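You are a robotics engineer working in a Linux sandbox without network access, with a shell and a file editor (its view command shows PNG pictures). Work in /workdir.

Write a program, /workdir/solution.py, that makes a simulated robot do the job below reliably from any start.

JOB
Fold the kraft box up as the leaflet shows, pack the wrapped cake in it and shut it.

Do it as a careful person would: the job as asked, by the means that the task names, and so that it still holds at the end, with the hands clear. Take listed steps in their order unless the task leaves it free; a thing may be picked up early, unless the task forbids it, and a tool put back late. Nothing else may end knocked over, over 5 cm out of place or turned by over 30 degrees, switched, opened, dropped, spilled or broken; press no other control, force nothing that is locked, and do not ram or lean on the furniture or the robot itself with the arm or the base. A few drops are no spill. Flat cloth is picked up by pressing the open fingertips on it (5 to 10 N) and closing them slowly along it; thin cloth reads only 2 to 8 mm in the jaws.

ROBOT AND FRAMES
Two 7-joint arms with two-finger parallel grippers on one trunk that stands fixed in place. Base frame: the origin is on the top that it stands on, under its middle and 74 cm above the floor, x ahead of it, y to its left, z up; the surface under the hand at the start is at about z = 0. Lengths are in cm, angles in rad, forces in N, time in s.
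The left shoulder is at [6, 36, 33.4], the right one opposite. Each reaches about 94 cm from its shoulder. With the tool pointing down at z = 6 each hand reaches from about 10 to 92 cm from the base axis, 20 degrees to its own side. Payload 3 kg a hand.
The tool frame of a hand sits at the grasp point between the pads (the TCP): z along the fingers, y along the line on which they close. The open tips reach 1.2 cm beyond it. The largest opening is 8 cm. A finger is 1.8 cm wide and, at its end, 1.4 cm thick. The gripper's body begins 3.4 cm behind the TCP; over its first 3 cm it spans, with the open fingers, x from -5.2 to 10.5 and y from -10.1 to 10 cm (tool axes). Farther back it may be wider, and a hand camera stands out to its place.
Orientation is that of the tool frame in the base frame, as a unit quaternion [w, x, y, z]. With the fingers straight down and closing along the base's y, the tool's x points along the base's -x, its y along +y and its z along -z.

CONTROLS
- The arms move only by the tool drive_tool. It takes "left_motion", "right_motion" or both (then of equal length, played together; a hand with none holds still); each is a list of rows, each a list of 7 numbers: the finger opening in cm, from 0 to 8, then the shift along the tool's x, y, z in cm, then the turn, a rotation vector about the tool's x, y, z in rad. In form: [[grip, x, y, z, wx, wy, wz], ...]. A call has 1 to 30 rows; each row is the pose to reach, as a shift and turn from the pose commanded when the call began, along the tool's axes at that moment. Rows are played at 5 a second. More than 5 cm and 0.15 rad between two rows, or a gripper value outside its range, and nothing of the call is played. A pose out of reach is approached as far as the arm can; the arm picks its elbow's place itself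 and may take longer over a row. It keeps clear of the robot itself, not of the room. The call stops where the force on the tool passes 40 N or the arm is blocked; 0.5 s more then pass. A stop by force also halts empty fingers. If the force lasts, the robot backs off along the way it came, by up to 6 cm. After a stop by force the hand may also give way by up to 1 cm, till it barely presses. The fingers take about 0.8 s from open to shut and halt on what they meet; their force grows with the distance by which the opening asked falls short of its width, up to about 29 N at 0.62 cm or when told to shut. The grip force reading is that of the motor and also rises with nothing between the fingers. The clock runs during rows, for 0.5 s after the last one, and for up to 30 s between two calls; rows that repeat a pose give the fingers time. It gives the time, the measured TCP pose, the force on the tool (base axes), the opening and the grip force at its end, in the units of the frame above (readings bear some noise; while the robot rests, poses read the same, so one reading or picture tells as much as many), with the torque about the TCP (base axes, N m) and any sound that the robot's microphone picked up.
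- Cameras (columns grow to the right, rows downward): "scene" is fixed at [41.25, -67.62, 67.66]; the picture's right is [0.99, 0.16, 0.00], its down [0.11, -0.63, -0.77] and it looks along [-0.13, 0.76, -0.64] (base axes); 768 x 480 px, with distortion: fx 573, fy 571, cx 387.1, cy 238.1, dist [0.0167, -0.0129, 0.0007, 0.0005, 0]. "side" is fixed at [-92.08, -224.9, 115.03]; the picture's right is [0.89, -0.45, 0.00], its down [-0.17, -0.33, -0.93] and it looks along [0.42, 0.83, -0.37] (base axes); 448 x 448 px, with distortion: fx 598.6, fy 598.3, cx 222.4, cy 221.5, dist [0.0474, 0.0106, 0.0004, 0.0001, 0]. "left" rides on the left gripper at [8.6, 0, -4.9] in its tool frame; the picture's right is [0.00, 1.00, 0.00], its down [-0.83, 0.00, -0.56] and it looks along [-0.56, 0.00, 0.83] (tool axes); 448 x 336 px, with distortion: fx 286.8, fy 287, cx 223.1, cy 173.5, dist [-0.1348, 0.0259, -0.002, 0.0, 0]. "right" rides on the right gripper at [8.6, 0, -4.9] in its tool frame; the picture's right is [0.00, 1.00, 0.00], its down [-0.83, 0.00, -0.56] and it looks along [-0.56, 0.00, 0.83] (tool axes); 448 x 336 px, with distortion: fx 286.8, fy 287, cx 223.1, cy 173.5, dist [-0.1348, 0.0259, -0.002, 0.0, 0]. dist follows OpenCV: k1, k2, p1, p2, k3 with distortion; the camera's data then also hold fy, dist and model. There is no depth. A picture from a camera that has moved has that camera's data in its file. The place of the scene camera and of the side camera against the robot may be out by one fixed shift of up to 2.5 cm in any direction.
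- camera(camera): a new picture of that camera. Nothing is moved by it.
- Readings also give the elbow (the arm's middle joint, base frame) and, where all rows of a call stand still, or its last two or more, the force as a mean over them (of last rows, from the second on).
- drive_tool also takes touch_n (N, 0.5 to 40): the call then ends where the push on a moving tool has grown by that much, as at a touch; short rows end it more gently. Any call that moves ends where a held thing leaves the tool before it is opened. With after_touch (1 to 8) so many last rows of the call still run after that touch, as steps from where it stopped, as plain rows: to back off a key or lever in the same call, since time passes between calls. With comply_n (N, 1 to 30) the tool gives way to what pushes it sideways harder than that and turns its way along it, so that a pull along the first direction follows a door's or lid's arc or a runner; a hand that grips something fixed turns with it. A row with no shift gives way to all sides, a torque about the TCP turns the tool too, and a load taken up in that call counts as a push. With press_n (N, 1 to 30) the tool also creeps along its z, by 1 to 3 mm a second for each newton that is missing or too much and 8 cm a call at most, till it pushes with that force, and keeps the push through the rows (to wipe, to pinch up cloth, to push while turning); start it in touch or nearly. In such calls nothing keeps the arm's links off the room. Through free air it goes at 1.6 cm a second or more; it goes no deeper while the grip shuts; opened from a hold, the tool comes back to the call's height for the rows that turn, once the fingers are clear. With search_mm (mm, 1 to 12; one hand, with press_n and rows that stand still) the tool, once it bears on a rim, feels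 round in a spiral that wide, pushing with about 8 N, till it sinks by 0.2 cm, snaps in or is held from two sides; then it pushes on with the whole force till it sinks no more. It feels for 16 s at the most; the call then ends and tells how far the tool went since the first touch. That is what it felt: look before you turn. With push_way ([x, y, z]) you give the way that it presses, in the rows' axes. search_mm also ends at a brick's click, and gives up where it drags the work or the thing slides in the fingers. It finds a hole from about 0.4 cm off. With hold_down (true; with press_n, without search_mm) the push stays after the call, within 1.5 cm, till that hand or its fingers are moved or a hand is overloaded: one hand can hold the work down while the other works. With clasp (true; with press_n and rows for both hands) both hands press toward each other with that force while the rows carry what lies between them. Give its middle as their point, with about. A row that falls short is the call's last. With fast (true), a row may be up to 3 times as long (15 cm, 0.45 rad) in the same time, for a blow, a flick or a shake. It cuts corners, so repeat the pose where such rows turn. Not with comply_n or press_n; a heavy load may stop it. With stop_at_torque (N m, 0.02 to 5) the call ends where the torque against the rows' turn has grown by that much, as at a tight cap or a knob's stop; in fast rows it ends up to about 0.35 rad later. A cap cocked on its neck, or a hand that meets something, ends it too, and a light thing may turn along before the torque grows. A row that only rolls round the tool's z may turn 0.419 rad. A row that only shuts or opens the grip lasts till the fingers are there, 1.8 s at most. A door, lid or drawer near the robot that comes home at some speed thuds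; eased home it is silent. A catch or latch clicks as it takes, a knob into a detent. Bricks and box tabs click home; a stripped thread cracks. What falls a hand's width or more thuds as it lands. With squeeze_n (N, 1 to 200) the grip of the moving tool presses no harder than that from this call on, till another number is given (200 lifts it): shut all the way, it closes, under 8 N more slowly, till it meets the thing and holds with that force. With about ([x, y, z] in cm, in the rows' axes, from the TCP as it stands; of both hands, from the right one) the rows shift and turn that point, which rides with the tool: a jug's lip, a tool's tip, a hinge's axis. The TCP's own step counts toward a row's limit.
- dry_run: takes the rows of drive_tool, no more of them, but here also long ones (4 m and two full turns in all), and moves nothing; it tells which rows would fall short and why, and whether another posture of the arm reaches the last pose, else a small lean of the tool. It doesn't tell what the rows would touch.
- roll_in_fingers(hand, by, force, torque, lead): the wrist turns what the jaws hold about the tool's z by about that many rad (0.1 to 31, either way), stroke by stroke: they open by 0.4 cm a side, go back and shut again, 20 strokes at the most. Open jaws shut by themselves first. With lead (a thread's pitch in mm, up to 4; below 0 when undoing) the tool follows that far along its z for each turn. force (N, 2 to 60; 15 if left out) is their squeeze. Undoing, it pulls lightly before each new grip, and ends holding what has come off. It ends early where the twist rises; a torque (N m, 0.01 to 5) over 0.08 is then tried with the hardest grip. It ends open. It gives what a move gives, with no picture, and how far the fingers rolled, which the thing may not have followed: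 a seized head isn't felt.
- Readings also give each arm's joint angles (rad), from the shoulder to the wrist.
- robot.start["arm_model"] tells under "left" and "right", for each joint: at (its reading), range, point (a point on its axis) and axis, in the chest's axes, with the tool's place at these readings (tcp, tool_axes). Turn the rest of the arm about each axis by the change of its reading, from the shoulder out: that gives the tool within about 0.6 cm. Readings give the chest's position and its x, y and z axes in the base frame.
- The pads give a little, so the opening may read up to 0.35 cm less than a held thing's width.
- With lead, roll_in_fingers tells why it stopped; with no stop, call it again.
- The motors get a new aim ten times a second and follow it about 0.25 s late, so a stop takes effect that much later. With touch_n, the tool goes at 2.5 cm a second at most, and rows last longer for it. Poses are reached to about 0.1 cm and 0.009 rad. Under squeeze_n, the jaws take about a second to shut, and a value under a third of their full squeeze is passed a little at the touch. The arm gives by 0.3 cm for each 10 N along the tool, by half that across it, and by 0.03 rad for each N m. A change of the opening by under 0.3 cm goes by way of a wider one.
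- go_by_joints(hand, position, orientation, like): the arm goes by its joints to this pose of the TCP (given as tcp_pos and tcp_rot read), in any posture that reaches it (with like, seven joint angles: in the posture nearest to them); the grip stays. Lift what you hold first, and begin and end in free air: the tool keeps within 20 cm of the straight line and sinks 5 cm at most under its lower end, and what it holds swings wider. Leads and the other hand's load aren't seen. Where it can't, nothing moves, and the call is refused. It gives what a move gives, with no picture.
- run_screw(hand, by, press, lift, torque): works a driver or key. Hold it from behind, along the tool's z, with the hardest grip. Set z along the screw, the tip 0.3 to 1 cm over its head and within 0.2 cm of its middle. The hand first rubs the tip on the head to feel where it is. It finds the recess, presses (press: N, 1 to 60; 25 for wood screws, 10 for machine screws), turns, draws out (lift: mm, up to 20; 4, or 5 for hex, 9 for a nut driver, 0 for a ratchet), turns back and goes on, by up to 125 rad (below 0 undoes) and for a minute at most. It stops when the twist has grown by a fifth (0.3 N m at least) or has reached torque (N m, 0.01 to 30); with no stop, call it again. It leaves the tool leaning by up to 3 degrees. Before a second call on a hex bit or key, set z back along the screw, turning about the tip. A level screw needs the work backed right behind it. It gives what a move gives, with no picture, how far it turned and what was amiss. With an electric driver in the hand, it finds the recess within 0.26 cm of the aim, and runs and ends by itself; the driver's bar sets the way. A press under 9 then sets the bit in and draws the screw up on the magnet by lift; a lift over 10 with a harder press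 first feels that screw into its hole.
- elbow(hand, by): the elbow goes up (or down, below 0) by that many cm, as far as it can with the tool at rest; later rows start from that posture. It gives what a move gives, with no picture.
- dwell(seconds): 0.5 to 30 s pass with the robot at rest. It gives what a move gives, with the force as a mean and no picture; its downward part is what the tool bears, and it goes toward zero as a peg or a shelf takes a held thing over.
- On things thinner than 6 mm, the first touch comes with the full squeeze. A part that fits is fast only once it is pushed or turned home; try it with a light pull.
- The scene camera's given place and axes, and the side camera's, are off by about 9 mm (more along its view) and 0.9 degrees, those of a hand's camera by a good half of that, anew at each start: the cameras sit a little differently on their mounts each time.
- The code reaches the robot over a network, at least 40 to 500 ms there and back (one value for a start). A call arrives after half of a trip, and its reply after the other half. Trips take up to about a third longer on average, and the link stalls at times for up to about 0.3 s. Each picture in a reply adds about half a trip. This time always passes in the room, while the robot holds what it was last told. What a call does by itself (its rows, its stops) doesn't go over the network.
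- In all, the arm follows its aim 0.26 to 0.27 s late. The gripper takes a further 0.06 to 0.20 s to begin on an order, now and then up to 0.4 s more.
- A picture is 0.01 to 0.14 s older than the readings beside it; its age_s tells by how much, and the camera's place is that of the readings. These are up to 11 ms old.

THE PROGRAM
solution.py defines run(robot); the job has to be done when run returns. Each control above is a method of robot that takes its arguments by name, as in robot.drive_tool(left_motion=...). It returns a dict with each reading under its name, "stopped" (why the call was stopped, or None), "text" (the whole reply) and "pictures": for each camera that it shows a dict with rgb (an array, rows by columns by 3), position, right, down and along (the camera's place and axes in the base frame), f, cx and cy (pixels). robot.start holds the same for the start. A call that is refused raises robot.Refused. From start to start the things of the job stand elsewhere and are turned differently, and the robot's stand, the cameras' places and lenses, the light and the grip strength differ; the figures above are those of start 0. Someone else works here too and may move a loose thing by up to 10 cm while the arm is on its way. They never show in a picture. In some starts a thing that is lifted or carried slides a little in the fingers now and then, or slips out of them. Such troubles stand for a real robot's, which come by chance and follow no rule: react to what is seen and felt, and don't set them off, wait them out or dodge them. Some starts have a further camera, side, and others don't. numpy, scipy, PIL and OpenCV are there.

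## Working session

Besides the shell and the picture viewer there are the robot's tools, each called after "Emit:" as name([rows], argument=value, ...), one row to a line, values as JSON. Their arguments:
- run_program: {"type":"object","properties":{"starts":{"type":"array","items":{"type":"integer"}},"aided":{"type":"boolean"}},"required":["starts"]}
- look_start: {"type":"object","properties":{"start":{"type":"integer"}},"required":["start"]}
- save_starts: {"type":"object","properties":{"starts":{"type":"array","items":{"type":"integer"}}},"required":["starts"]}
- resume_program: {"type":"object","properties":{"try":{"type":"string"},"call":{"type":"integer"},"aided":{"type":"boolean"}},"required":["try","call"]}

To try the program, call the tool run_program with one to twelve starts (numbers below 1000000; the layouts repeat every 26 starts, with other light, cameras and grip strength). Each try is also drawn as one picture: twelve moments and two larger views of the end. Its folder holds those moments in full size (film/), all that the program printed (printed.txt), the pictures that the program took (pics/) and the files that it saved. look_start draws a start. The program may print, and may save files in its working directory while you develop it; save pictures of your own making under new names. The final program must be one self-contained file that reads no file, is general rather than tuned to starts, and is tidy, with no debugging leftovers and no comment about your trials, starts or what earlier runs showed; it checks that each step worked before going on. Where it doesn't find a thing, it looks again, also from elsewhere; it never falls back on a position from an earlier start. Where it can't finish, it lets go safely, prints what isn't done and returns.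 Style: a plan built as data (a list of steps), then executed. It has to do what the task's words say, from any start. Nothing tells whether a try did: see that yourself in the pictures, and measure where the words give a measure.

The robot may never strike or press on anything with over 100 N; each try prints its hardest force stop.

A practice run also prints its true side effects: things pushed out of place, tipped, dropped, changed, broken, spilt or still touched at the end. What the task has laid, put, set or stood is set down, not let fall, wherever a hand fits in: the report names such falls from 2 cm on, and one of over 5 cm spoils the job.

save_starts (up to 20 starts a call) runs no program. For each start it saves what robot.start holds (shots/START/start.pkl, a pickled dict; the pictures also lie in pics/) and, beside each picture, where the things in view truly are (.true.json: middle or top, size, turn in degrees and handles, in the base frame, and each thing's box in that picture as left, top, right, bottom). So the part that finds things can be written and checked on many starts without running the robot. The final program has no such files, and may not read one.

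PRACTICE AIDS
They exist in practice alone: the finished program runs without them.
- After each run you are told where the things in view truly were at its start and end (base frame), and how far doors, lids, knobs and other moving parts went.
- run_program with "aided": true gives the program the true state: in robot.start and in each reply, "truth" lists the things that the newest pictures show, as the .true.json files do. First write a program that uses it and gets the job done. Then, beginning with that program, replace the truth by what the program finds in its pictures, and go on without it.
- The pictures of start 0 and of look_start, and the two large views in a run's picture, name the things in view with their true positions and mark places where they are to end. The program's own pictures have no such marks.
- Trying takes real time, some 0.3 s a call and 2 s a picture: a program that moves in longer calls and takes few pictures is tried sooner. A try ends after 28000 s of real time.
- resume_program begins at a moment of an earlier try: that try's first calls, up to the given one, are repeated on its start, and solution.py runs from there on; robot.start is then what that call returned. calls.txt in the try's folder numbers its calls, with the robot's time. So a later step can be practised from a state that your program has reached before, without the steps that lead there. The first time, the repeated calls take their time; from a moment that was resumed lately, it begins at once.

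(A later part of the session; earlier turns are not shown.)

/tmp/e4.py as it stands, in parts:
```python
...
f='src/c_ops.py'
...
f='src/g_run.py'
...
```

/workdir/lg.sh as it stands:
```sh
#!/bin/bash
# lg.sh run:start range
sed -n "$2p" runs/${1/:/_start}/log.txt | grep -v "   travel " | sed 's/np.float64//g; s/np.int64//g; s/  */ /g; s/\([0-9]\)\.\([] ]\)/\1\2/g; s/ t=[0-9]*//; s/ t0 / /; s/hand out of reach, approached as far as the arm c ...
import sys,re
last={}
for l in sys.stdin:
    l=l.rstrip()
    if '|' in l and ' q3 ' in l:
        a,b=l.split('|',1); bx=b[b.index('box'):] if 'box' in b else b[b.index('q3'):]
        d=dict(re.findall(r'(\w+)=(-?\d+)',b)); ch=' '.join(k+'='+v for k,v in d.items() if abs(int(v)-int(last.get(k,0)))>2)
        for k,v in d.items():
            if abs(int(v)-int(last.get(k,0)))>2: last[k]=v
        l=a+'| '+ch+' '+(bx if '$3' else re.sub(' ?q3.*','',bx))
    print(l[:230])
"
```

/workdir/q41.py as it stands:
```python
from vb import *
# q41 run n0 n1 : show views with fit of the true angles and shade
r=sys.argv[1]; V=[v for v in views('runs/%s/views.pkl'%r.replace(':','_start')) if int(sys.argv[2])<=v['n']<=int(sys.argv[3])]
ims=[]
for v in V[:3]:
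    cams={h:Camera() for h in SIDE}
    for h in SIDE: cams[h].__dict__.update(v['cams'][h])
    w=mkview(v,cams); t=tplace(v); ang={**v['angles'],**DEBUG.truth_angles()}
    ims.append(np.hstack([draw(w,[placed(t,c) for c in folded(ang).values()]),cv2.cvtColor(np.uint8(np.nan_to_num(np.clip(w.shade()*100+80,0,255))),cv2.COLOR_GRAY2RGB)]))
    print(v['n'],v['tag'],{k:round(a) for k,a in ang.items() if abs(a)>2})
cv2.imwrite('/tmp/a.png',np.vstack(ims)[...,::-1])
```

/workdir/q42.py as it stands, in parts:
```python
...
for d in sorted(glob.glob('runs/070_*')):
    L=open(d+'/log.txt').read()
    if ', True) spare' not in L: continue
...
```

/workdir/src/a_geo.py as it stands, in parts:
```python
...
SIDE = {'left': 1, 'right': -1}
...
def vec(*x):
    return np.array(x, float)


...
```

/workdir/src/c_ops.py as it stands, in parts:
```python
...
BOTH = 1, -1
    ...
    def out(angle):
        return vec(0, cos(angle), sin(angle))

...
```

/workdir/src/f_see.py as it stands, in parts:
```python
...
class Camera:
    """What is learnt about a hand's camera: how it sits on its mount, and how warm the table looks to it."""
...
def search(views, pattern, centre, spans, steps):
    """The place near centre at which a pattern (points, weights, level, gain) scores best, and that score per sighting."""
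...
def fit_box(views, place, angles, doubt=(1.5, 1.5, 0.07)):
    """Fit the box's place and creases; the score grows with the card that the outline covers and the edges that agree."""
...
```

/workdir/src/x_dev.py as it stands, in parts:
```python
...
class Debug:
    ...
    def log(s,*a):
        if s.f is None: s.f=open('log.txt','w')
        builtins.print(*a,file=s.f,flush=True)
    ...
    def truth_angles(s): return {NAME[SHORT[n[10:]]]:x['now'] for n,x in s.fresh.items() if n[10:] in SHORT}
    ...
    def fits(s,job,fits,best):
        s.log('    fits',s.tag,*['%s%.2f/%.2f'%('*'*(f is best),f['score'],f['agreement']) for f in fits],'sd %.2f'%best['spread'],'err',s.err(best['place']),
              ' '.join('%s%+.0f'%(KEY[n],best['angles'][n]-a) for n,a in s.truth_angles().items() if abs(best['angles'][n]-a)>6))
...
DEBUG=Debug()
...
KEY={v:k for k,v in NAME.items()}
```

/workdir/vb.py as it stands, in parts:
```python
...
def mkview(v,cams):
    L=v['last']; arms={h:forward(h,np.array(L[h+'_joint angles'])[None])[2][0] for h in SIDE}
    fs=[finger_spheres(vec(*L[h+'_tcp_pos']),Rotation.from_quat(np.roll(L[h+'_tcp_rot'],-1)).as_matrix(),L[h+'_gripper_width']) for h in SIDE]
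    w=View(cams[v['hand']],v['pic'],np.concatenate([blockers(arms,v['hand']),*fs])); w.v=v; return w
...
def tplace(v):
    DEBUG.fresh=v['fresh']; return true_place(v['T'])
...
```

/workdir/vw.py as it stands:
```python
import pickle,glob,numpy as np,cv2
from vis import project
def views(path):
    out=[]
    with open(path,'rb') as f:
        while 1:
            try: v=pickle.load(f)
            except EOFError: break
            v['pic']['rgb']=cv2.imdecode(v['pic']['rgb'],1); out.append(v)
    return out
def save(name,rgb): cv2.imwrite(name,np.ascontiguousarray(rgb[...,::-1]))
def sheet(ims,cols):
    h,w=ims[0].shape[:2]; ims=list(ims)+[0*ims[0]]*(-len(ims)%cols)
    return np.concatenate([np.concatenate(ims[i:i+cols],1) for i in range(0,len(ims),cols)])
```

```bash
cd /workdir && python3 q41.py 072:111 333 345 && cp /tmp/a.png /tmp/a1.png && python3 q41.py 072:115 297 310; cat q39.py; python3 q39.py 072:111 200 365 | cut -c1-200; python3 q39.py 072:115 200 340 | cut -c1-200
```

```text
335 find {'front': 86, 'tuck': 65, ('front ear', -1): 81, 'back': 76, 'lid': -73, ('back ear', -1): 74, ('back ear', 1): 72, ('wing', -1): -4}
339 find {'front': 86, 'tuck': 65, ('front ear', 1): -47, ('front ear', -1): 81, 'back': 76, 'lid': -73, ('back ear', -1): 74, ('back ear', 1): 72, ('wing', -1): -4}
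343 glance {'front': 86, 'tuck': 64, ('front ear', 1): -47, ('front ear', -1): 81, 'back': 76, 'lid': -73, ('back ear', -1): 74, ('back ear', 1): 72, ('wing', -1): -4}
297 find {'front': 90, 'tuck': 65, ('front ear', 1): -11, ('front ear', -1): 81, 'back': 80, 'lid': -78, ('back ear', 1): 78, ('wing', 1): -8, ('wing', -1): -10, ('back ear', -1): 77}
299 tray {'front': 90, 'tuck': 65, ('front ear', 1): -10, ('front ear', -1): 81, 'back': 80, 'lid': -77, ('back ear', 1): 78, ('back ear', -1): 77, ('wing', 1): -8, ('wing', -1): -10}
308 find {'front': 86, 'tuck': 64, ('front ear', 1): -10, ('front ear', -1): 81, 'back': 72, 'lid': -68, ('back ear', 1): 78, ('back ear', -1): 76, ('wing', 1): -8, ('wing', -1): -10}
from vb import *
import pickle
f=open(glob.glob('runs/%s*/views.pkl'%sys.argv[1].replace(':','_start'))[0],'rb')
while True:
    try: v=pickle.load(f)
    except EOFError: break
    if int(sys.argv[2])<=v['n']<=int(sys.argv[3]):
        T=v['fresh']; b=T.get('kraft box'); print(v['n'],v['tag'],v['hand'],b and (b['centre'],b['yaw'],b.get('tilt')),(v['place']*[1,1,57.3]).round(1),{k[10:]:x['now'] for k,x in T.items() if 'now' in x and abs(x['now'])>2})
202 find left ([21.0, -14.4, 0.1], -139.0, 0) [ 20.7 -13.8 220.6] {'tuck flap': 66.1, 'lid': -86.9, 'back wall': 88.6, 'front wall': 90.7, 'left front ear': -12.2}
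204 tray left ([20.9, -14.2, 0.1], -139.0, 0) [ 21.2 -14.3 220.6] {'tuck flap': 66.0, 'lid': -85.2, 'back wall': 87.0, 'front wall': 90.6}
209 find left ([18.8, -14.0, 0.1], -129.0, 0) [ 19.2 -14.3 230.6] {'tuck flap': 65.2, 'lid': -78.4, 'back wall': 80.8, 'left front ear': -12.2, 'front wall': 90.6, 'right front ear': -12.2}
213 glance left ([18.1, -13.3, 0.1], -129.0, 0) [ 18.9 -13.9 230.9] {'tuck flap': 64.8, 'left front ear': -12.2, 'lid': -76.9, 'front wall': 90.5, 'back wall': 79.8}
223 find left ([17.9, -13.2, 0.1], -129.0, 0) [ 18.  -13.3 230.9] {'tuck flap': 64.5, 'lid': -74.8, 'back wall': 77.9, 'left front ear': 81.7, 'front wall': 89.3}
225 tray left ([17.8, -13.1, 0.1], -129.0, 0) [ 17.9 -13.2 230.8] {'tuck flap': 64.4, 'lid': -73.7, 'back wall': 76.9, 'left front ear': 81.7, 'front wall': 89.3}
232 find right ([21.4, -12.7, 0.1], -129.0, 0) [ 21.9 -13.2 230.8] {'lid': -76.3, 'back wall': 63.4, 'tuck flap': 55.4, 'left front ear': 81.6, 'front wall': 89.3}
235 glance right ([21.4, -12.7, 0.1], -129.0, 0) [ 21.3 -12.9 231.1] {'tuck flap': 55.4, 'lid': -76.3, 'back wall': 63.4, 'right front ear': -12.2, 'front wall': 89.3}
246 find left ([20.6, -12.2, 0.1], -129.0, 0) [ 21.4 -13.  231.3] {'tuck flap': 64.3, 'lid': -71.7, 'back wall': 75.3, 'front wall': 89.2, 'left front ear': 81.2, 'right front ear': -12.1}
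252 glance left ([19.6, -11.1, 0.1], -129.0, 0) [ 20.7 -12.1 231.5] {'tuck flap': 64.0, 'lid': -71.0, 'left front ear': 81.2, 'back wall': 74.8, 'front wall': 89.2}
262 find left ([19.9, -11.4, 0.1], -129.0, 0) [ 19.7 -11.1 231.1] {'tuck flap': 64.6, 'lid': -75.2, 'back wall': 78.4, 'left lid wing': -4.4, 'left back ear': 74.9, 'front wall': 89.2, 'left front ear
264 tray left ([19.8, -11.3, 0.1], -129.0, 0) [ 20.  -11.3 231.2] {'tuck flap': 64.4, 'lid': -73.9, 'left lid wing': -4.4, 'back wall': 77.4, 'left back ear': 74.9, 'front wall': 89.2, 'left front ear
274 find right ([21.3, -13.9, 0.1], -38.0, 0) [ 22.  -13.3 321.3] {'tuck flap': 55.4, 'lid': -76.3, 'back wall': 62.0, 'left lid wing': -4.4, 'right front ear': -47.4}
280 glance left ([21.3, -13.9, 0.1], -38.0, 0) [ 21.5 -13.9 321.8] {'tuck flap': 55.4, 'left lid wing': -4.4, 'lid': -76.3, 'back wall': 62.0, 'left back ear': 74.7, 'left front ear': 81.1, 'front wal
288 find right ([21.1, -12.2, 0.1], -39.0, 0) [ 22.  -11.3 321.3] {'tuck flap': 64.8, 'lid': -71.2, 'left lid wing': -4.4, 'back wall': 74.3, 'left back ear': 74.5, 'left front ear': 80.9, 'front wall
292 glance right ([20.0, -13.7, 0.1], -39.0, 0) [ 20.9 -12.3 321.2] {'tuck flap': 64.8, 'lid': -71.4, 'left lid wing': -4.4, 'back wall': 74.5, 'right front ear': -47.0, 'left back ear': 74.4, 'front 
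295 find right ([20.0, -13.6, 0.1], -39.0, 0) [ 20.9 -12.3 321.2] {'tuck flap': 64.8, 'lid': -71.4, 'left lid wing': -4.4, 'back wall': 74.4, 'left back ear': 74.4, 'left front ear': 80.9, 'front wall
306 find right ([20.2, -13.2, 0.2], -39.0, 1) [ 19.7 -13.7 321.2] {'tuck flap': 65.9, 'lid': -76.0, 'left lid wing': -4.2, 'back wall': 78.1, 'left back ear': 74.4, 'right back ear': 72.3, 'left front
308 find right ([20.2, -13.2, 0.2], -39.0, 1) [ 19.7 -13.7 321.2] {'tuck flap': 65.9, 'lid': -75.7, 'left lid wing': -4.2, 'back wall': 77.9, 'left back ear': 74.4, 'right back ear': 72.3, 'left front
310 tray right ([20.1, -13.2, 0.2], -39.0, 1) [ 20.  -13.4 321.3] {'tuck flap': 65.9, 'lid': -75.5, 'left lid wing': -4.2, 'back wall': 77.7, 'left back ear': 74.4, 'right back ear': 72.3, 'left front
324 find left ([21.2, -13.9, 0.1], -39.0, 0) [ 22.  -13.4 321.3] {'tuck flap': 55.4, 'lid': -76.3, 'left lid wing': -4.2, 'back wall': 62.1, 'right back ear': 72.1, 'left back ear': 74.3, 'left front 
327 glance left ([21.2, -13.9, 0.1], -39.0, 0) [ 21.2 -13.8 320.9] {'tuck flap': 55.4, 'lid': -76.3, 'left lid wing': -4.2, 'back wall': 62.1, 'right back ear': 72.1, 'left back ear': 74.3, 'front wal
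335 find right ([22.0, -10.4, 0.2], 1.0, 0) [ 22.   -9.4 361.3] {'tuck flap': 64.9, 'lid': -72.6, 'left lid wing': -4.2, 'back wall': 75.9, 'right back ear': 71.9, 'left back ear': 74.2, 'front wall':
339 find right ([22.1, -11.5, 0.1], 11.0, 0) [ 22.  -10.5 371.3] {'tuck flap': 64.7, 'lid': -72.6, 'left lid wing': -4.2, 'back wall': 76.0, 'right back ear': 71.8, 'left back ear': 74.1, 'right front
343 glance right ([22.3, -12.9, 0.1], 11.0, 0) [ 22.1 -11.6 371.3] {'tuck flap': 64.5, 'lid': -72.7, 'right front ear': -46.7, 'right back ear': 71.8, 'front wall': 86.2, 'left lid wing': -4.2, 'back 
346 find right ([22.3, -12.9, 0.1], 11.0, 0) [ 22.1 -11.6 371.3] {'tuck flap': 64.5, 'lid': -72.7, 'left lid wing': -4.2, 'back wall': 76.4, 'right back ear': 71.8, 'left back ear': 74.1, 'front wall'
361 find right ([22.0, -11.6, 0.1], 11.0, 0) [ 22.2 -13.  371.3] {'front wall': 72.9, 'left front ear': 80.6, 'right back ear': 71.8, 'right front ear': -47.2, 'left back ear': 74.1, 'back wall': 66.1
363 find right ([22.0, -11.6, 0.1], 11.0, 0) [ 22.2 -13.  371.3] {'right back ear': 71.8, 'lid': -78.6, 'back wall': 66.1, 'left back ear': 74.1, 'front wall': 72.9, 'left front ear': 80.6, 'tuck flap
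365 find right ([22.0, -11.6, 0.1], 11.0, 0) [ 22.2 -13.  371.3] {'lid': -78.6, 'back wall': 66.1, 'left back ear': 74.1, 'right back ear': 71.8, 'left front ear': 80.6, 'left lid wing': -4.1, 'front 
214 find left ([20.6, -12.7, 0.2], -143.0, 0) [ 19.9 -12.8 218. ] {'tuck flap': 65.8, 'lid': -84.1, 'back wall': 86.4, 'front wall': 90.2, 'left front ear': -11.1, 'right front ear': -11.1}
216 tray left ([20.6, -12.7, 0.2], -143.0, 0) [ 20.6 -12.6 216.9] {'tuck flap': 65.8, 'lid': -83.5, 'back wall': 85.9, 'front wall': 90.2, 'left front ear': -11.1}
222 find left ([20.1, -12.6, 0.1], -123.0, 0) [ 20.6 -12.6 236.9] {'tuck flap': 65.0, 'lid': -77.7, 'back wall': 80.4, 'front wall': 90.1, 'left front ear': -11.1, 'right front ear': -11.1}
226 glance left ([19.2, -11.9, 0.2], -123.0, 0) [ 20.  -12.6 237.1] {'tuck flap': 65.6, 'left front ear': -11.1, 'lid': -76.9, 'front wall': 90.0, 'back wall': 79.5}
229 find left ([19.2, -11.9, 0.2], -123.0, 0) [ 20.  -12.6 237.1] {'tuck flap': 65.5, 'lid': -76.8, 'back wall': 79.4, 'front wall': 90.0, 'left front ear': -11.1, 'right front ear': -11.1}
241 find left ([19.1, -11.7, 0.1], -123.0, 0) [ 19.1 -11.8 236.6] {'tuck flap': 65.4, 'lid': -75.9, 'back wall': 78.6, 'left front ear': 81.3, 'front wall': 89.9}
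244 tray left ([19.1, -11.7, 0.1], -123.0, 0) [ 19.3 -11.8 236.5] {'tuck flap': 65.4, 'lid': -75.8, 'back wall': 78.5, 'left front ear': 81.3, 'front wall': 89.9}
248 find left ([20.4, -3.5, 0.1], -123.0, 0) [ 21.3  -3.8 236.5] {'tuck flap': 65.4, 'lid': -74.1, 'back wall': 76.8, 'left front ear': 81.3, 'front wall': 89.9}
252 glance left ([19.2, -2.7, 0.1], -123.0, 0) [ 20.2  -3.5 236.1] {'tuck flap': 65.4, 'lid': -73.8, 'back wall': 76.5, 'right front ear': -11.1, 'front wall': 89.9, 'left front ear': 81.3}
262 find left ([19.8, -2.9, 0.1], -124.0, 0) [ 19.6  -2.9 235.7] {'tuck flap': 66.5, 'lid': -80.0, 'back wall': 81.7, 'right lid wing': -7.8, 'right back ear': 78.3, 'left front ear': 81.2, 'front wal
264 tray left ([19.7, -2.9, 0.1], -124.0, 0) [ 20.   -3.  236.1] {'tuck flap': 66.4, 'lid': -79.2, 'back wall': 81.0, 'right lid wing': -7.8, 'right back ear': 78.3, 'left front ear': 81.2, 'front wal
271 find right ([19.6, -4.8, 0.1], -124.0, 0) [ 20.   -5.  236.1] {'lid': -76.5, 'back wall': 64.3, 'tuck flap': 56.1, 'left front ear': 81.2, 'right back ear': 78.2, 'front wall': 89.8, 'right lid wi
274 glance right ([19.6, -4.8, 0.1], -124.0, 0) [ 19.7  -4.8 235.8] {'tuck flap': 56.1, 'right lid wing': -7.8, 'lid': -76.5, 'back wall': 64.3, 'right back ear': 78.2, 'right front ear': -11.0, 'fron
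284 find left ([18.9, -4.5, 0.2], -124.0, 0) [ 20.   -5.  236.1] {'tuck flap': 64.9, 'lid': -71.7, 'right lid wing': -7.7, 'back wall': 74.7, 'right back ear': 77.9, 'front wall': 89.7, 'left front ea
288 glance left ([17.6, -3.7, 0.2], -124.0, 0) [ 18.7  -4.5 236.4] {'tuck flap': 64.9, 'lid': -73.7, 'right lid wing': -7.7, 'left front ear': 80.9, 'back wall': 76.7, 'right back ear': 77.9, 'front w
297 find left ([17.9, -4.0, 0.2], -124.0, 0) [ 17.7  -3.7 236.5] {'tuck flap': 65.3, 'lid': -77.9, 'right lid wing': -7.7, 'back wall': 80.4, 'left lid wing': -10.1, 'right back ear': 77.9, 'left back
299 tray left ([17.9, -3.9, 0.1], -124.0, 0) [ 17.8  -3.9 236.4] {'tuck flap': 65.2, 'lid': -77.3, 'right lid wing': -7.7, 'back wall': 79.9, 'left lid wing': -10.1, 'right back ear': 77.9, 'left back
308 find left ([18.5, -7.0, 0.2], -44.0, 0) [ 19.8  -5.9 316.4] {'tuck flap': 64.2, 'lid': -68.0, 'right lid wing': -7.6, 'left lid wing': -10.1, 'back wall': 71.5, 'right back ear': 77.8, 'left back 
312 find left ([19.3, -7.9, 0.2], -43.0, 0) [ 20.5  -6.8 316.6] {'tuck flap': 64.0, 'lid': -68.2, 'right lid wing': -7.6, 'left lid wing': -10.1, 'back wall': 71.9, 'right back ear': 77.8, 'left back 
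316 find left ([18.2, -6.8, 0.2], -43.0, 0) [ 19.4  -5.7 317. ] {'tuck flap': 64.3, 'lid': -68.1, 'right lid wing': -7.6, 'left lid wing': -10.1, 'back wall': 71.5, 'right back ear': 77.8, 'left back 
320 find left ([19.1, -7.7, 0.2], -43.0, 0) [ 20.2  -6.7 317.1] {'tuck flap': 64.0, 'lid': -68.0, 'right lid wing': -7.6, 'left lid wing': -10.1, 'back wall': 71.7, 'right back ear': 77.8, 'left back 
324 find left ([17.9, -6.6, 0.2], -43.0, 0) [ 19.1  -5.5 317. ] {'tuck flap': 63.9, 'lid': -68.1, 'right lid wing': -7.6, 'left lid wing': -10.1, 'back wall': 71.9, 'right back ear': 77.8, 'left back 
332 find left ([17.4, -7.5, 0.1], -43.0, 0) [ 18.   -6.5 317.1] {'tuck flap': 56.1, 'left lid wing': -10.0, 'lid': -76.4, 'left back ear': 76.4, 'back wall': 61.7, 'right lid wing': -7.6, 'right back 
334 find left ([17.4, -7.5, 0.1], -43.0, 0) [ 18.   -6.5 317.1] {'right back ear': 77.8, 'lid': -76.4, 'back wall': 61.7, 'right lid wing': -7.6, 'left back ear': 76.4, 'tuck flap': 56.1, 'front wall'
336 find left ([17.4, -7.5, 0.1], -43.0, 0) [ 18.   -6.5 317.1] {'left back ear': 76.4, 'lid': -76.4, 'back wall': 61.7, 'right back ear': 77.8, 'front wall': 86.2, 'left front ear': 80.8, 'left lid w
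338 tray left ([17.4, -7.5, 0.1], -43.0, 0) [ 17.4  -7.6 317.2] {'left lid wing': -10.0, 'lid': -76.4, 'left back ear': 76.4, 'tuck flap': 56.1, 'back wall': 61.7, 'left front ear': 80.8, 'right lid w
```

View /tmp/a1.png

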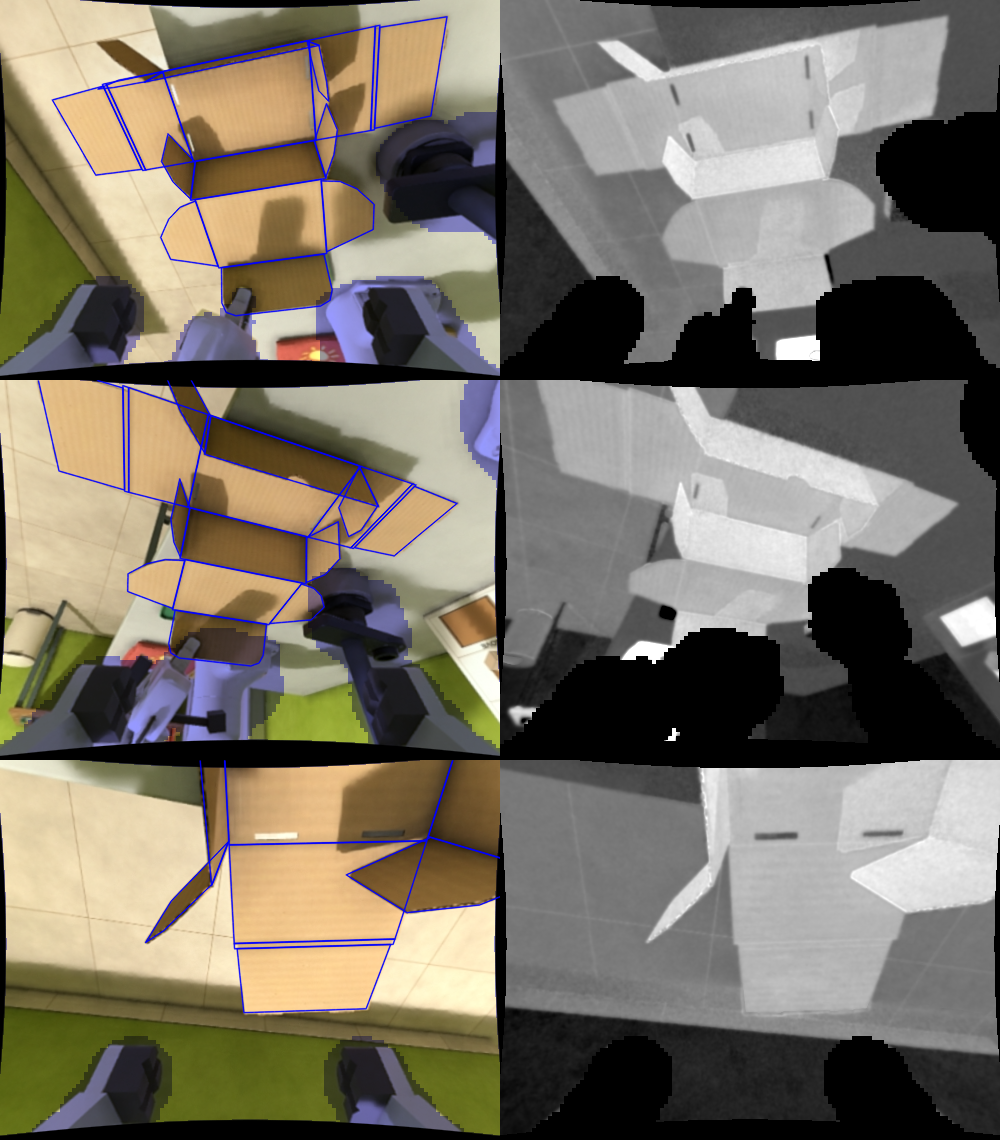

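```bash
cd /workdir && cat vb.py && cat > q45.py <<'E'
from vb import *
import pickle,time
DEBUG.log=lambda *a:None
EARS=list(product(('front ear','back ear'),BOTH))
for d in sys.argv[1:]:
    d='runs/'+d.replace(':','_start'); L=open(d+'/log.txt').read()
    m=re.search(r'room .*\] \[ *(\S+) +(\S+?)\.?\] \{',L); edges=[float(m[1]),float(m[2])]
    known={}; out=[]
    for v in views(d+'/views.pkl'):
        if v['tag'] not in('find','glance') or 'kraft box' not in v['fresh'] or v['state'].get('back',0)<30: continue
        t=tplace(v); known.update(DEBUG.truth_angles())
        loose=[e for e in EARS if v['state'].get(e,0)<65]
        if not loose: continue
        cams={h:Camera() for h in SIDE}
        for h in SIDE: cams[h].__dict__.update(v['cams'][h])
        w=mkview(v,cams,edges); ang={**v['angles'],**{e:81 for e in loose if known.get(e,0)>60}}
        t0=time.time(); f=fit_box([w],t+vec(.2,-.2,.005),ang); t0=time.time()-t0
        for e in loose:
            if known.get(e,0)>60: continue
            o=fit_box([w],f['place'],{**ang,e:-45})
            g=o['score']-f['score']
            if g>0.0 or known.get(e,0)<-30: out.append('%d%s %s true %d: %+.3f (a%+.2f) ->%.0f/%.0f'%(v['n'],v['tag'][0],KEY[e],known.get(e,0),g,o['agreement']-f['agreement'],o['angles'][e],f['angles'][e]))
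    print(d,'%.2fs'%t0,*out,sep='\n   ',flush=True)
E
PYTHONPATH=. python3 - <<'E'
s=open('vb.py').read(); print('edges' in s)
E
```

```text
import sys,time,glob,warnings
from vw import *
warnings.simplefilter('ignore')
exec(''.join(open(f).read() for f in sorted(glob.glob('src/[a-x]_*.py'))).replace('def run(robot)','def _run(robot)'))
np.set_printoptions(suppress=True,precision=2,linewidth=170)
def mkview(v,cams):
    L=v['last']; arms={h:forward(h,np.array(L[h+'_joint angles'])[None])[2][0] for h in SIDE}
    fs=[finger_spheres(vec(*L[h+'_tcp_pos']),Rotation.from_quat(np.roll(L[h+'_tcp_rot'],-1)).as_matrix(),L[h+'_gripper_width']) for h in SIDE]
    w=View(cams[v['hand']],v['pic'],np.concatenate([blockers(arms,v['hand']),*fs])); w.v=v; return w
def undist(w):
    p=w.v['pic']; lens=np.array([[w.f,0,p['cx']],[0,p['fy'],p['cy']],[0,0,1]]); ideal=np.array([[w.f,0,MIDDLE[0]],[0,w.f,MIDDLE[1]],[0,0,1]])
    im=cv2.remap(p['rgb'],*cv2.initUndistortRectifyMap(lens,vec(*p['dist']),None,ideal,CANVAS,cv2.CV_32FC1),cv2.INTER_LINEAR)
    m=np.isnan(w.burnt); im[m]=im[m]*[.6,.6,1]; return im
def draw(w,polys,col=(0,0,255),im=None,k=1):
    im=cv2.resize(undist(w),None,fx=k,fy=k,interpolation=cv2.INTER_CUBIC) if im is None else im
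    for c in polys: cv2.polylines(im,[np.int32(np.clip((w.pixels(around(c,1))+.5)*k-.5,-1e4,1e4)*8)],True,col,1,cv2.LINE_AA,3)
    return im
def tplace(v):
    DEBUG.fresh=v['fresh']; return true_place(v['T'])
def pl(t): return vec(t['centre'][0],t['centre'][1],rad(t['yaw']))
D=vec(1,1,180/np.pi)
False
```

```bash
cd /workdir && sed -i 's/def mkview(v,cams):/def mkview(v,cams,edges=None):/; s/np.concatenate(\[blockers(arms,v\[.hand.\]),\*fs\])); w.v=v/np.concatenate([blockers(arms,v["hand"]),*fs]),edges); w.v=v/' vb.py && (python3 q45.py 072:111 072:78 072:80 072:94 072:104 072:108 > /tmp/o1.txt & python3 q45.py 072:115 072:85 072:120 072:126 072:106 > /tmp/o2.txt; wait; cat /tmp/o1.txt /tmp/o2.txt)
```

```text
runs/072_start111
   0.20s
   252g rfe true -12: +0.000 (a+0.00) ->-45/-12
   274f rfe true -47: +0.103 (a+0.05) ->-50/-11
   280g rfe true -47: +0.171 (a+0.07) ->-43/-11
   288f rfe true -47: +0.059 (a+0.03) ->-47/1
   292g rfe true -47: +0.238 (a+0.06) ->-46/1
   295f rfe true -47: +0.065 (a+0.04) ->-46/1
   306f rfe true -47: +0.195 (a+0.10) ->-46/-1
   308f rfe true -47: -0.014 (a-0.02) ->-42/0
   324f rfe true -47: +0.175 (a+0.10) ->-45/-1
   327g rfe true -47: +0.173 (a+0.08) ->-46/-2
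   335f rfe true -47: +0.081 (a+0.09) ->-45/0
   339f rfe true -46: +0.044 (a+0.04) ->-44/-1
   343g rfe true -46: +0.582 (a+0.42) ->-48/-1
   346f rfe true -46: +0.060 (a+0.06) ->-44/0
   361f rfe true -47: +0.466 (a+0.27) ->-47/1
   363f rfe true -47: +0.108 (a+0.07) ->-46/-0
   365f rfe true -47: +0.131 (a+0.07) ->-46/-0
runs/072_start78
   0.23s
   217g lfe true -12: +0.022 (a+0.01) ->-45/-35
   217g lbe true -1: +0.022 (a+0.01) ->-45/0
   290f rbe true 0: +0.001 (a+0.00) ->-45/0
runs/072_start80
   0.21s
   212g lfe true -11: +0.094 (a+0.07) ->-44/-35
   255f lbe true 0: +0.006 (a+0.00) ->-45/0
runs/072_start94
   0.24s
   217f lfe true -9: +0.026 (a+0.02) ->-45/-35
   242f lfe true -9: +0.004 (a+0.02) ->-45/-35
   263g rbe true -1: +0.083 (a+0.04) ->-45/0
   292g rbe true 0: +0.013 (a+0.01) ->-45/0
runs/072_start104
   0.17s
   213g lfe true -11: +0.009 (a+0.00) ->-45/-35
   213g lbe true -1: +0.009 (a+0.00) ->-45/0
   259g rbe true 0: +0.002 (a+0.00) ->-45/0
runs/072_start108
   0.17s
   227g lfe true -10: +0.002 (a+0.00) ->-45/-35
   237f rfe true -10: +0.021 (a+0.02) ->-45/-34
   274g rfe true -10: +0.001 (a+0.00) ->-45/-14
runs/072_start115
   0.25s
   226g lfe true -11: +0.097 (a+0.07) ->-45/-35
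   288g rfe true -11: +0.008 (a+0.01) ->-45/-10
   308f rfe true -11: +0.119 (a+0.08) ->-48/-10
   312f rfe true -11: +0.121 (a+0.08) ->-48/-10
   316f rfe true -11: +0.117 (a+0.08) ->-48/-10
   320f rfe true -11: +0.125 (a+0.08) ->-48/-10
   324f rfe true -11: +0.112 (a+0.07) ->-48/-10
   332f rfe true -47: +0.112 (a+0.07) ->-48/-10
   334f rfe true -47: +0.148 (a+0.09) ->-47/-10
   336f rfe true -47: +0.132 (a+0.08) ->-47/-10
runs/072_start85
   0.19s
   258g rfe true -12: +0.000 (a+0.00) ->-45/-11
   281f rbe true 0: +0.001 (a+0.00) ->-45/-0
   332g rbe true 0: +0.006 (a+0.00) ->-45/-0
runs/072_start120
   0.21s
   237f lfe true -14: +0.012 (a-0.00) ->-45/-35
   241g lfe true -14: +0.022 (a+0.03) ->-45/-35
   241g lbe true -1: +0.022 (a+0.03) ->-45/0
   290g rbe true -1: +0.127 (a+0.02) ->-45/0
runs/072_start126
   0.21s
   220g lfe true -9: +0.063 (a+0.04) ->-43/-35
   251f rfe true -9: +0.092 (a+0.08) ->-41/-1
   251f lbe true 0: +0.473 (a+0.22) ->-44/-0
runs/072_start106
   0.23s
   228f rfe true -10: +0.026 (a+0.03) ->-45/-34
   241g lbe true 0: +0.001 (a+0.00) ->-45/0
```

```bash
cd /workdir && grep -n "^CK\|FAILED" runs/072_start106/log.txt | sed -E 's/\{.*//' | tail -22; head -30 runs/072_start106/log.txt | grep room; ./lg.sh 072:106 335,392
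```

```text
138:CK 206 turn_ear 
162:CK 228 turn_ear 
185:CK 251 turn_ear 
214:CK 285 turn_ear 
248:CK 329 roll_side 
293:CK 370 roll_side 
347:CK 437 lower_cake 
361:FAILED there is no free place to take a new grip on the cake
364:CK 452 lower_cake 
421:FAILED the cake was not found
424:CK 504 lower_cake 
461:FAILED the cake was not found
464:CK 534 lower_cake 
501:FAILED the cake was not found
504:CK 564 lower_cake 
541:FAILED the cake was not found
544:CK 594 lower_cake 
581:FAILED the cake was not found
584:CK 624 lower_cake 
621:FAILED the cake was not found
624:CK 654 lower_cake 
661:FAILED the cake was not found
   map_room leaflet 0.56
   map_room leaflet 0.60
room [ -44. -105.] [ 85. 102.] [-44.  31.] {'leaflet': [-33.9, -16.5, 90.0], 'tray': [11.3, 18.1, 95.3], 'cake': [11.3, 18.1, 95.3], 0: [5.0, 56.0, 0.0]}
429 squeezed l [-8.4 0 4.7] F [-1 1 -1] g=0.65 | B=86 F=85 lbe=90 lfe=90 li=109 lw=-17 lo=90 lt=71 L=-66 ri=92 ro=90 rt=87 T=54 box [ 0.1 -0.1 0.1]
 !! heard: click, click
 ?? arms 5.7 20/10 | l body 12.0 #24 at [17 -2 25] q [ 1.12 0.4 -0.04 2.46 0.07 0.27 -0.16] | r body 13.3 #17 at [ 28 -29 26] q [ 0.51 -0.22 -0.22 2.76 0.18 1.05 -0.26]
431 pushed l [-8.4 0.1 4 ] F [ 0 -1 2] g=0.63 | li=92 lt=89 box [ 0.1 -0.1 0.1]
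 pull [ 0.1 -0 0 ] grip 1.2
 pull [ 0.1 -0 0 ] grip 1.2
 pull [ 0.1 -0 0 ] grip 1.2
432 click l [-8.5 0 4.8] F [-0 -1 -1] g=0.63 | L=-70 T=58 box [0 0.2 0.1]
433 go l [-8.3 0 13.6] F [-0 -1 0] g=2.98 | L=-67 rw=-10 T=55 box [ 0.1 -0.1 0.1] t1
434 go r [-4.6 20.5 12.3] F [0 0 0] g=0.18 | L=-83 T=66 box [0.1 0.1 0.1] t2
 fits find *6.14/0.90 4.00/0.67 3.80/0.66 3.67/0.66 3.92/0.67 4.60/0.65 5.49/0.86 sd 0.18 err [ 0.01 -0.18 0.19] lw+17 rw+10
CK 437 lower_cake {'front': 86, 'tuck': 55, ('front ear', 1): 90, ('front ear', -1): 90, 'back': 85, 'lid': -85, ('back ear', 1): 90, ('back ear', -1): 90, ('outer', 1): 90, ('top', 1): 90, ('inner', 1): 90, ('outer', -1): 90, ('t
== right (1,) spare 2.6 [(('right', ('tuck', -1, 25, -1)), array([ 21., -6., 562]))]
 tray 0.78 [10.6 18.6 95.7]
 cake 0.87 [-0.02 0.02 -0.17]
441 slid r [-4.3 20.8 12.3] F [-1 -1 -1] g=0.17 | rbe=90 box [-0.2 -0.4 0.2]
 fits find *4.24/0.83 sd 0.38 err [-0.03 -0.04 -0.82] lw+17 rw+10
 room here 2.3
 tray 0.77 [10.7 18.6 95.7]
 cake 0.87 [-0.05 0.01 -0.25]
FAILED there is no free place to take a new grip on the cake
 fits find *6.29/0.85 sd 0.17 err [-0.01 0.01 -0.69] lw+17 rw+10
CK 452 lower_cake {'front': 84, 'tuck': 58, ('front ear', 1): 90, ('front ear', -1): 90, 'back': 87, 'lid': -88, ('back ear', 1): 90, ('back ear', -1): 90, ('outer', 1): 90, ('top', 1): 90, ('inner', 1): 90, ('outer', -1): 90, ('t
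 tray 0.75 [11.1 18.6 96.8]
 cake 0.87 [-0.01 -0 -0.28]
== left (1,) spare 3.2 []
 tray 0.75 [10.7 18.6 96.8]
 cake 0.88 [-0.04 0.01 -0.21]
 room here 3.2
 tray 0.77 [11.3 18.6 94.6]
 cake 0.86 [-0.06 0.03 -0.27]
shift cake left (-2, -1, -36, -20) [ 15 77.5 254.74532599]
pick 1.2 left (-2, -1, -36, -20) [10.81797703]
 cake 0.83 [-0.08 -0.15 -0.34]
465 cake l [ -2.4 -25.9 4.5] F [ 0 0 -0] g=6.14 | rfe=90 box [-0 0 -0.7]
 ?? arms 61.7 32/30 | l body 23.7 #2 at [ 6 74 9] q [-1.72 0.45 0.16 2.34 0.6 0.84 -2.69] | r body 19.9 #30 at [-12 -28 60] q [-0.43 -0.89 -0 2.75 -0 1.28 -0.43]
 !! heard: thud, thud
 tray 0.52 [ 8.9 35.3 39.4]
 cake 0.30 [ 8.02 -20.2 -58.36]
 tray 0.67 [10.5 18 91.2]
 cake 0.32 [ 1.94 -97.22 54.17]
 tray 0.77 [10.8 17.8 93 ]
```

```bash
cd /workdir && for s in 78 104 80 120 85 114; do echo "## $s"; grep -n "^CK\|FAILED\|thud\|DONE\|GAVE" runs/072_start$s/log.txt | sed -E 's/\{.*//' | awk '/FAILED|thud/{print prev; print} {prev=$0}' | cut -c1-140; done
```

```text
## 78
372:CK 442 lower_cake 
395:FAILED the cake is not between the fingers
## 104
354:CK 412 lower_cake 
376:FAILED the cake is not between the fingers
## 80
351:CK 428 lower_cake 
373:FAILED something is in the way of the cake
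## 120
27:CK 52 lift_flap 
49:FAILED a hand was stopped on its way
383:CK 455 lower_cake 
416:FAILED something is in the way of the cake
427:CK 515 lower_cake 
443:FAILED the box has been moved
484:CK 577 fold_wing 
497:FAILED a hand was stopped on its way
497:FAILED a hand was stopped on its way
500:FAILED a hand was stopped on its way
503:CK 595 fold_wing 
515:FAILED a hand was stopped on its way
515:FAILED a hand was stopped on its way
518:FAILED a hand was stopped on its way
## 85
194:CK 268 turn_ear 
213:FAILED the robot refuses the way for an arm
## 114
57:CK 100 lift_flap 
58:FAILED there is no place with room for it
61:CK 102 lift_flap 
62:FAILED there is no place with room for it
65:CK 104 lift_flap 
66:FAILED there is no place with room for it
69:CK 106 lift_flap 
70:FAILED there is no place with room for it
73:CK 108 lift_flap 
74:FAILED there is no place with room for it
77:CK 110 lift_flap 
78:FAILED there is no place with room for it
81:CK 112 lift_flap 
82:FAILED there is no place with room for it
85:CK 114 lift_flap 
86:FAILED there is no place with room for it
```

```bash
cd /workdir && ./lg.sh 072:78 372,420 | cut -c1-200; echo; ./lg.sh 072:104 354,385| cut -c1-200; echo; ./lg.sh 072:80 351,400| cut -c1-200
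```

```text
CK 442 lower_cake {'tuck': 53, 'front': 85, ('front ear', 1): 90, ('front ear', -1): 90, 'back': 85, 'lid': -85, ('back ear', -1): 90, ('back ear', 1): 90, ('outer', 1): 90, ('top', 1): 90, ('inner', 
== left (-1,) spare 2.0 [(('right', ('tuck', 0, 0, 1)), array([ 24., 0., 257]))]
 tray 0.48 [ 21.5 -25.3 14.9]
 cake 0.89 [-0.05 0.22 -0.4 ]
 mend 3.8 bow 0.4 [ 0.39 -0.03 -0.38 -0.02 0.16 0.03 -0.12]
448 slid r [ 0 20.5 12.2] F [ 0 -0 1] g=0.19 | B=86 lbe=90 li=92 lw=-9 lo=90 lt=88 L=-83 rbe=90 ri=94 rw=-6 rt=86 T=66 box [-0.4 -0.1 -0.4]
 fits find *8.72/0.79 8.72/0.78 sd 0.20 err [0.01 0.1 0.01] lw+9
 room here 4.5
 tray 0.67 [ 21.7 -25 12.7]
 cake 0.84 [ 0.06 0.02 -0.21]
shift cake left (0, 1, -18, -20) [ 40 -30 -7.21418951]
pick 1.4 left (0, 1, -18, -20) [3.92371388]
 cake 0.83 [-0 0.22 -0.64]
463 cake l [24.5 2.8 4.5] F [-1 -0 1] g=6.49 | F=85 L=-86 rfe=90 ro=90 T=56 box [0 0.1 0 ]
 !! stopped in row 4 (left hand): the held thing left the tool; the commanded pose is now the measured one
 ?? arms 14.8 24/32 | l body 2.6 #2 at [ 14 -21 14] q [ 1.12 0.56 0.2 2.13 0.17 0.17 -0.59] | r body 19.9 #30 at [-12 -28 60] q [-0.43 -0.89 -0 2.74 0 1.28 -0.44]
FAILED the cake is not between the fingers
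 fits find *5.23/0.89 sd 0.27 err [-0.14 -0.04 -0.24] lw+9
CK 469 lower_cake {'tuck': 54, 'front': 85, ('front ear', 1): 90, ('front ear', -1): 90, 'back': 86, 'lid': -88, ('back ear', -1): 90, ('back ear', 1): 90, ('outer', 1): 90, ('top', 1): 90, ('inner', 
 tray 0.75 [ 21.2 -25.5 10.6]
 cake 0.91 [-0.08 0.2 -0.16]
== left (-1,) spare 1.7 []
 tray 0.61 [ 20.7 -24.9 13.6]
 cake 0.89 [ 0.13 0.1 -0.12]
 room here 4.6
 tray 0.66 [ 21.7 -24.9 13.3]
 cake 0.83 [0.02 0.05 0.22]
shift cake left (0, 1, -18, 0) [ 40 -30 -3.77958313]
pick 1.4 left (0, 1, -18, 0) [2.97911467]
 cake 0.72 [-0.2 0.25 -0.1 ]
483 cake l [23.9 3.1 4.6] F [ 1 -0 -1] g=5.62 |  box [-0.1 -0 -0.2]
 ?? arms 16.2 21/10 | l body 7.5 #24 at [ 29 -22 24] q [ 0.97 0.91 0.14 1.56 0.17 0.42 -0.74] | r body 19.8 #30 at [-12 -28 60] q [-0.43 -0.89 -0 2.75 0 1.28 -0.43]
 tray 0.72 [ 21.1 -25.7 12.8]

CK 412 lower_cake {'tuck': 53, 'front': 85, ('front ear', 1): 90, ('front ear', -1): 90, 'back': 85, 'lid': -85, ('back ear', -1): 90, ('back ear', 1): 90, ('outer', 1): 90, ('top', 1): 90, ('inner', 
== left (-1,) spare 2.6 [(('right', ('tuck', 0, 0, 1)), array([ 26., 4., 249]))]
 tray 0.72 [ 21.6 -25.2 14.5]
 cake 0.92 [-0 0.12 0.09]
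416 slid r [-0 20.5 12.1] F [-0 1 0] g=0.15 | B=85 lbe=90 li=92 lw=-11 lt=88 L=-84 rbe=90 ri=92 rw=-7 ro=90 rt=88 T=67 box [ 0.2 -0.1 -0.4]
 fits find 4.92/0.79 *4.97/0.85 sd 0.32 err [0.23 0.21 1.08] rw+6 lw+11
 room here 6.6
 tray 0.68 [ 21.8 -24.6 12.2]
 cake 0.88 [-0.02 -0.1 0.25]
shift cake left (0, 1, -18, -20) [ 37.5 -27.5 -7.75108265]
pick 1.4 left (0, 1, -18, -20) [5.75849129]
 cake 0.77 [-0.05 0.18 -0.05]
431 cake l [28.7 6.2 4.6] F [ 1 -0 -0] g=6.48 | F=85 rfe=90 T=55 box [0.2 0.2 1.1]
 !! stopped in row 3 (left hand): the held thing left the tool; the commanded pose is now the measured one
 ?? arms 15.3 24/32 | l body 2.2 #2 at [ 14 -22 12] q [ 1.13 0.6 0.19 2.11 0.17 0.14 -0.6 ] | r body 19.8 #30 at [-12 -28 60] q [-0.43 -0.89 -0 2.75 0 1.28 -0.44]
FAILED the cake is not between the fingers
 fits find *7.63/0.76 7.61/0.75 sd 0.19 err [-0.08 0.29 0.73] lw+10
CK 437 lower_cake {'tuck': 56, 'front': 82, ('front ear', 1): 90, ('front ear', -1): 90, 'back': 88, 'lid': -89, ('back ear', -1): 90, ('back ear', 1): 90, ('outer', 1): 90, ('top', 1): 90, ('inner', 
 tray 0.54 [ 21.5 -25.6 13.3]
 cake 0.91 [ 0.19 -0.03 0.69]
== left (-1,) spare 2.4 []
 tray 0.56 [ 21.2 -24.8 14.5]

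CK 428 lower_cake {'front': 86, 'tuck': 56, ('front ear', 1): 90, ('front ear', -1): 90, 'back': 85, 'lid': -85, ('back ear', 1): 90, ('back ear', -1): 90, ('outer', 1): 90, ('top', 1): 90, ('inner', 
== right (1,) spare 2.1 [(('right', ('tuck', -1, 25, -1)), array([ 22., -6., 564]))]
 tray 0.73 [11.7 18.5 96.4]
 cake 0.87 [-0.05 -0.06 0.5 ]
432 slid r [-4.4 20.7 12.7] F [-1 -0 0] g=0.17 | B=85 lbe=90 li=92 lw=-8 lo=90 lt=88 L=-81 rbe=90 ri=92 rw=-6 ro=90 rt=88 T=64 box [ 0.1 -0.2 0.3]
 fits find *4.09/0.93 sd 0.33 err [-0.05 0.04 -0.07] lw+7
 room here 2.1
 tray 0.76 [11.1 18.4 96.4]
 cake 0.86 [-0.01 -0.05 0.47]
shift cake right (-2, -1, -18, -20) [ 22.5 -65 15.46789626]
pick 1.4 right (-2, -1, -18, -20) [10.6289314]
 cake 0.72 [-0.3 -0.17 0.31]
447 cake r [ -2.2 -26 4.7] F [-0 -0 -0] g=6.11 | F=84 lfe=90 rfe=90 box [-0 0 -0.1]
 ?? arms 59.0 30/32 | l body 19.9 #30 at [-12 28 60] q [-0.43 -0.89 -0 2.75 0 1.28 -0.43] | r body 20.4 #10 at [ 15 -69 14] q [-1.36 0.16 0.23 2.65 0.2 0.62 -2.8 ]
FAILED something is in the way of the cake
 ?? arms 12.8 32/24 | l body 19.9 #30 at [-12 28 60] q [-0.43 -0.89 -0 2.75 0 1.28 -0.43] | r body 1.6 #2 at [17 25 11] q [ 1.12 0.52 0.27 2.21 0.44 0.46 -1.92]
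 fits find *6.11/0.90 sd 0.16 err [-0.04 0.12 -0.04] lw+8
CK 464 lower_cake {'front': 84, 'tuck': 56, ('front ear', 1): 90, ('front ear', -1): 90, 'back': 86, 'lid': -85, ('back ear', 1): 90, ('back ear', -1): 90, ('outer', 1): 90, ('top', 1): 90, ('inner', 
 tray 0.71 [11.1 18.2 93.1]
 cake 0.89 [0.23 0.02 0.14]
== right (1,) spare 2.1 []
 tray 0.71 [11.2 18.2 93 ]
 cake 0.89 [ 0.05 0.12 -0.05]
 room here 2.1
 tray 0.73 [11 18 95.3]
 cake 0.87 [0.06 0.03 0.09]
shift cake right (-2, -1, -18, 0) [ 22.5 -65 15.09132597]
pick 1.4 right (-2, -1, -18, 0) [10.28571836]
 cake 0.70 [ 0.12 0 -0.93]
478 cake r [ -2.4 -25.9 4.5] F [-0 -1 0] g=5.62 |  box [-0 0.1 -0 ]
 ?? arms 60.1 30/32 | l body 19.9 #30 at [-12 28 60] q [-0.43 -0.89 0 2.74 -0 1.29 -0.43] | r body 19.7 #23 at [ 21 -66 27] q [-1.13 0.26 0.04 2.64 0.11 0.56 -3.02]
 tray 0.57 [ 0.2 16.4 8.7]
```

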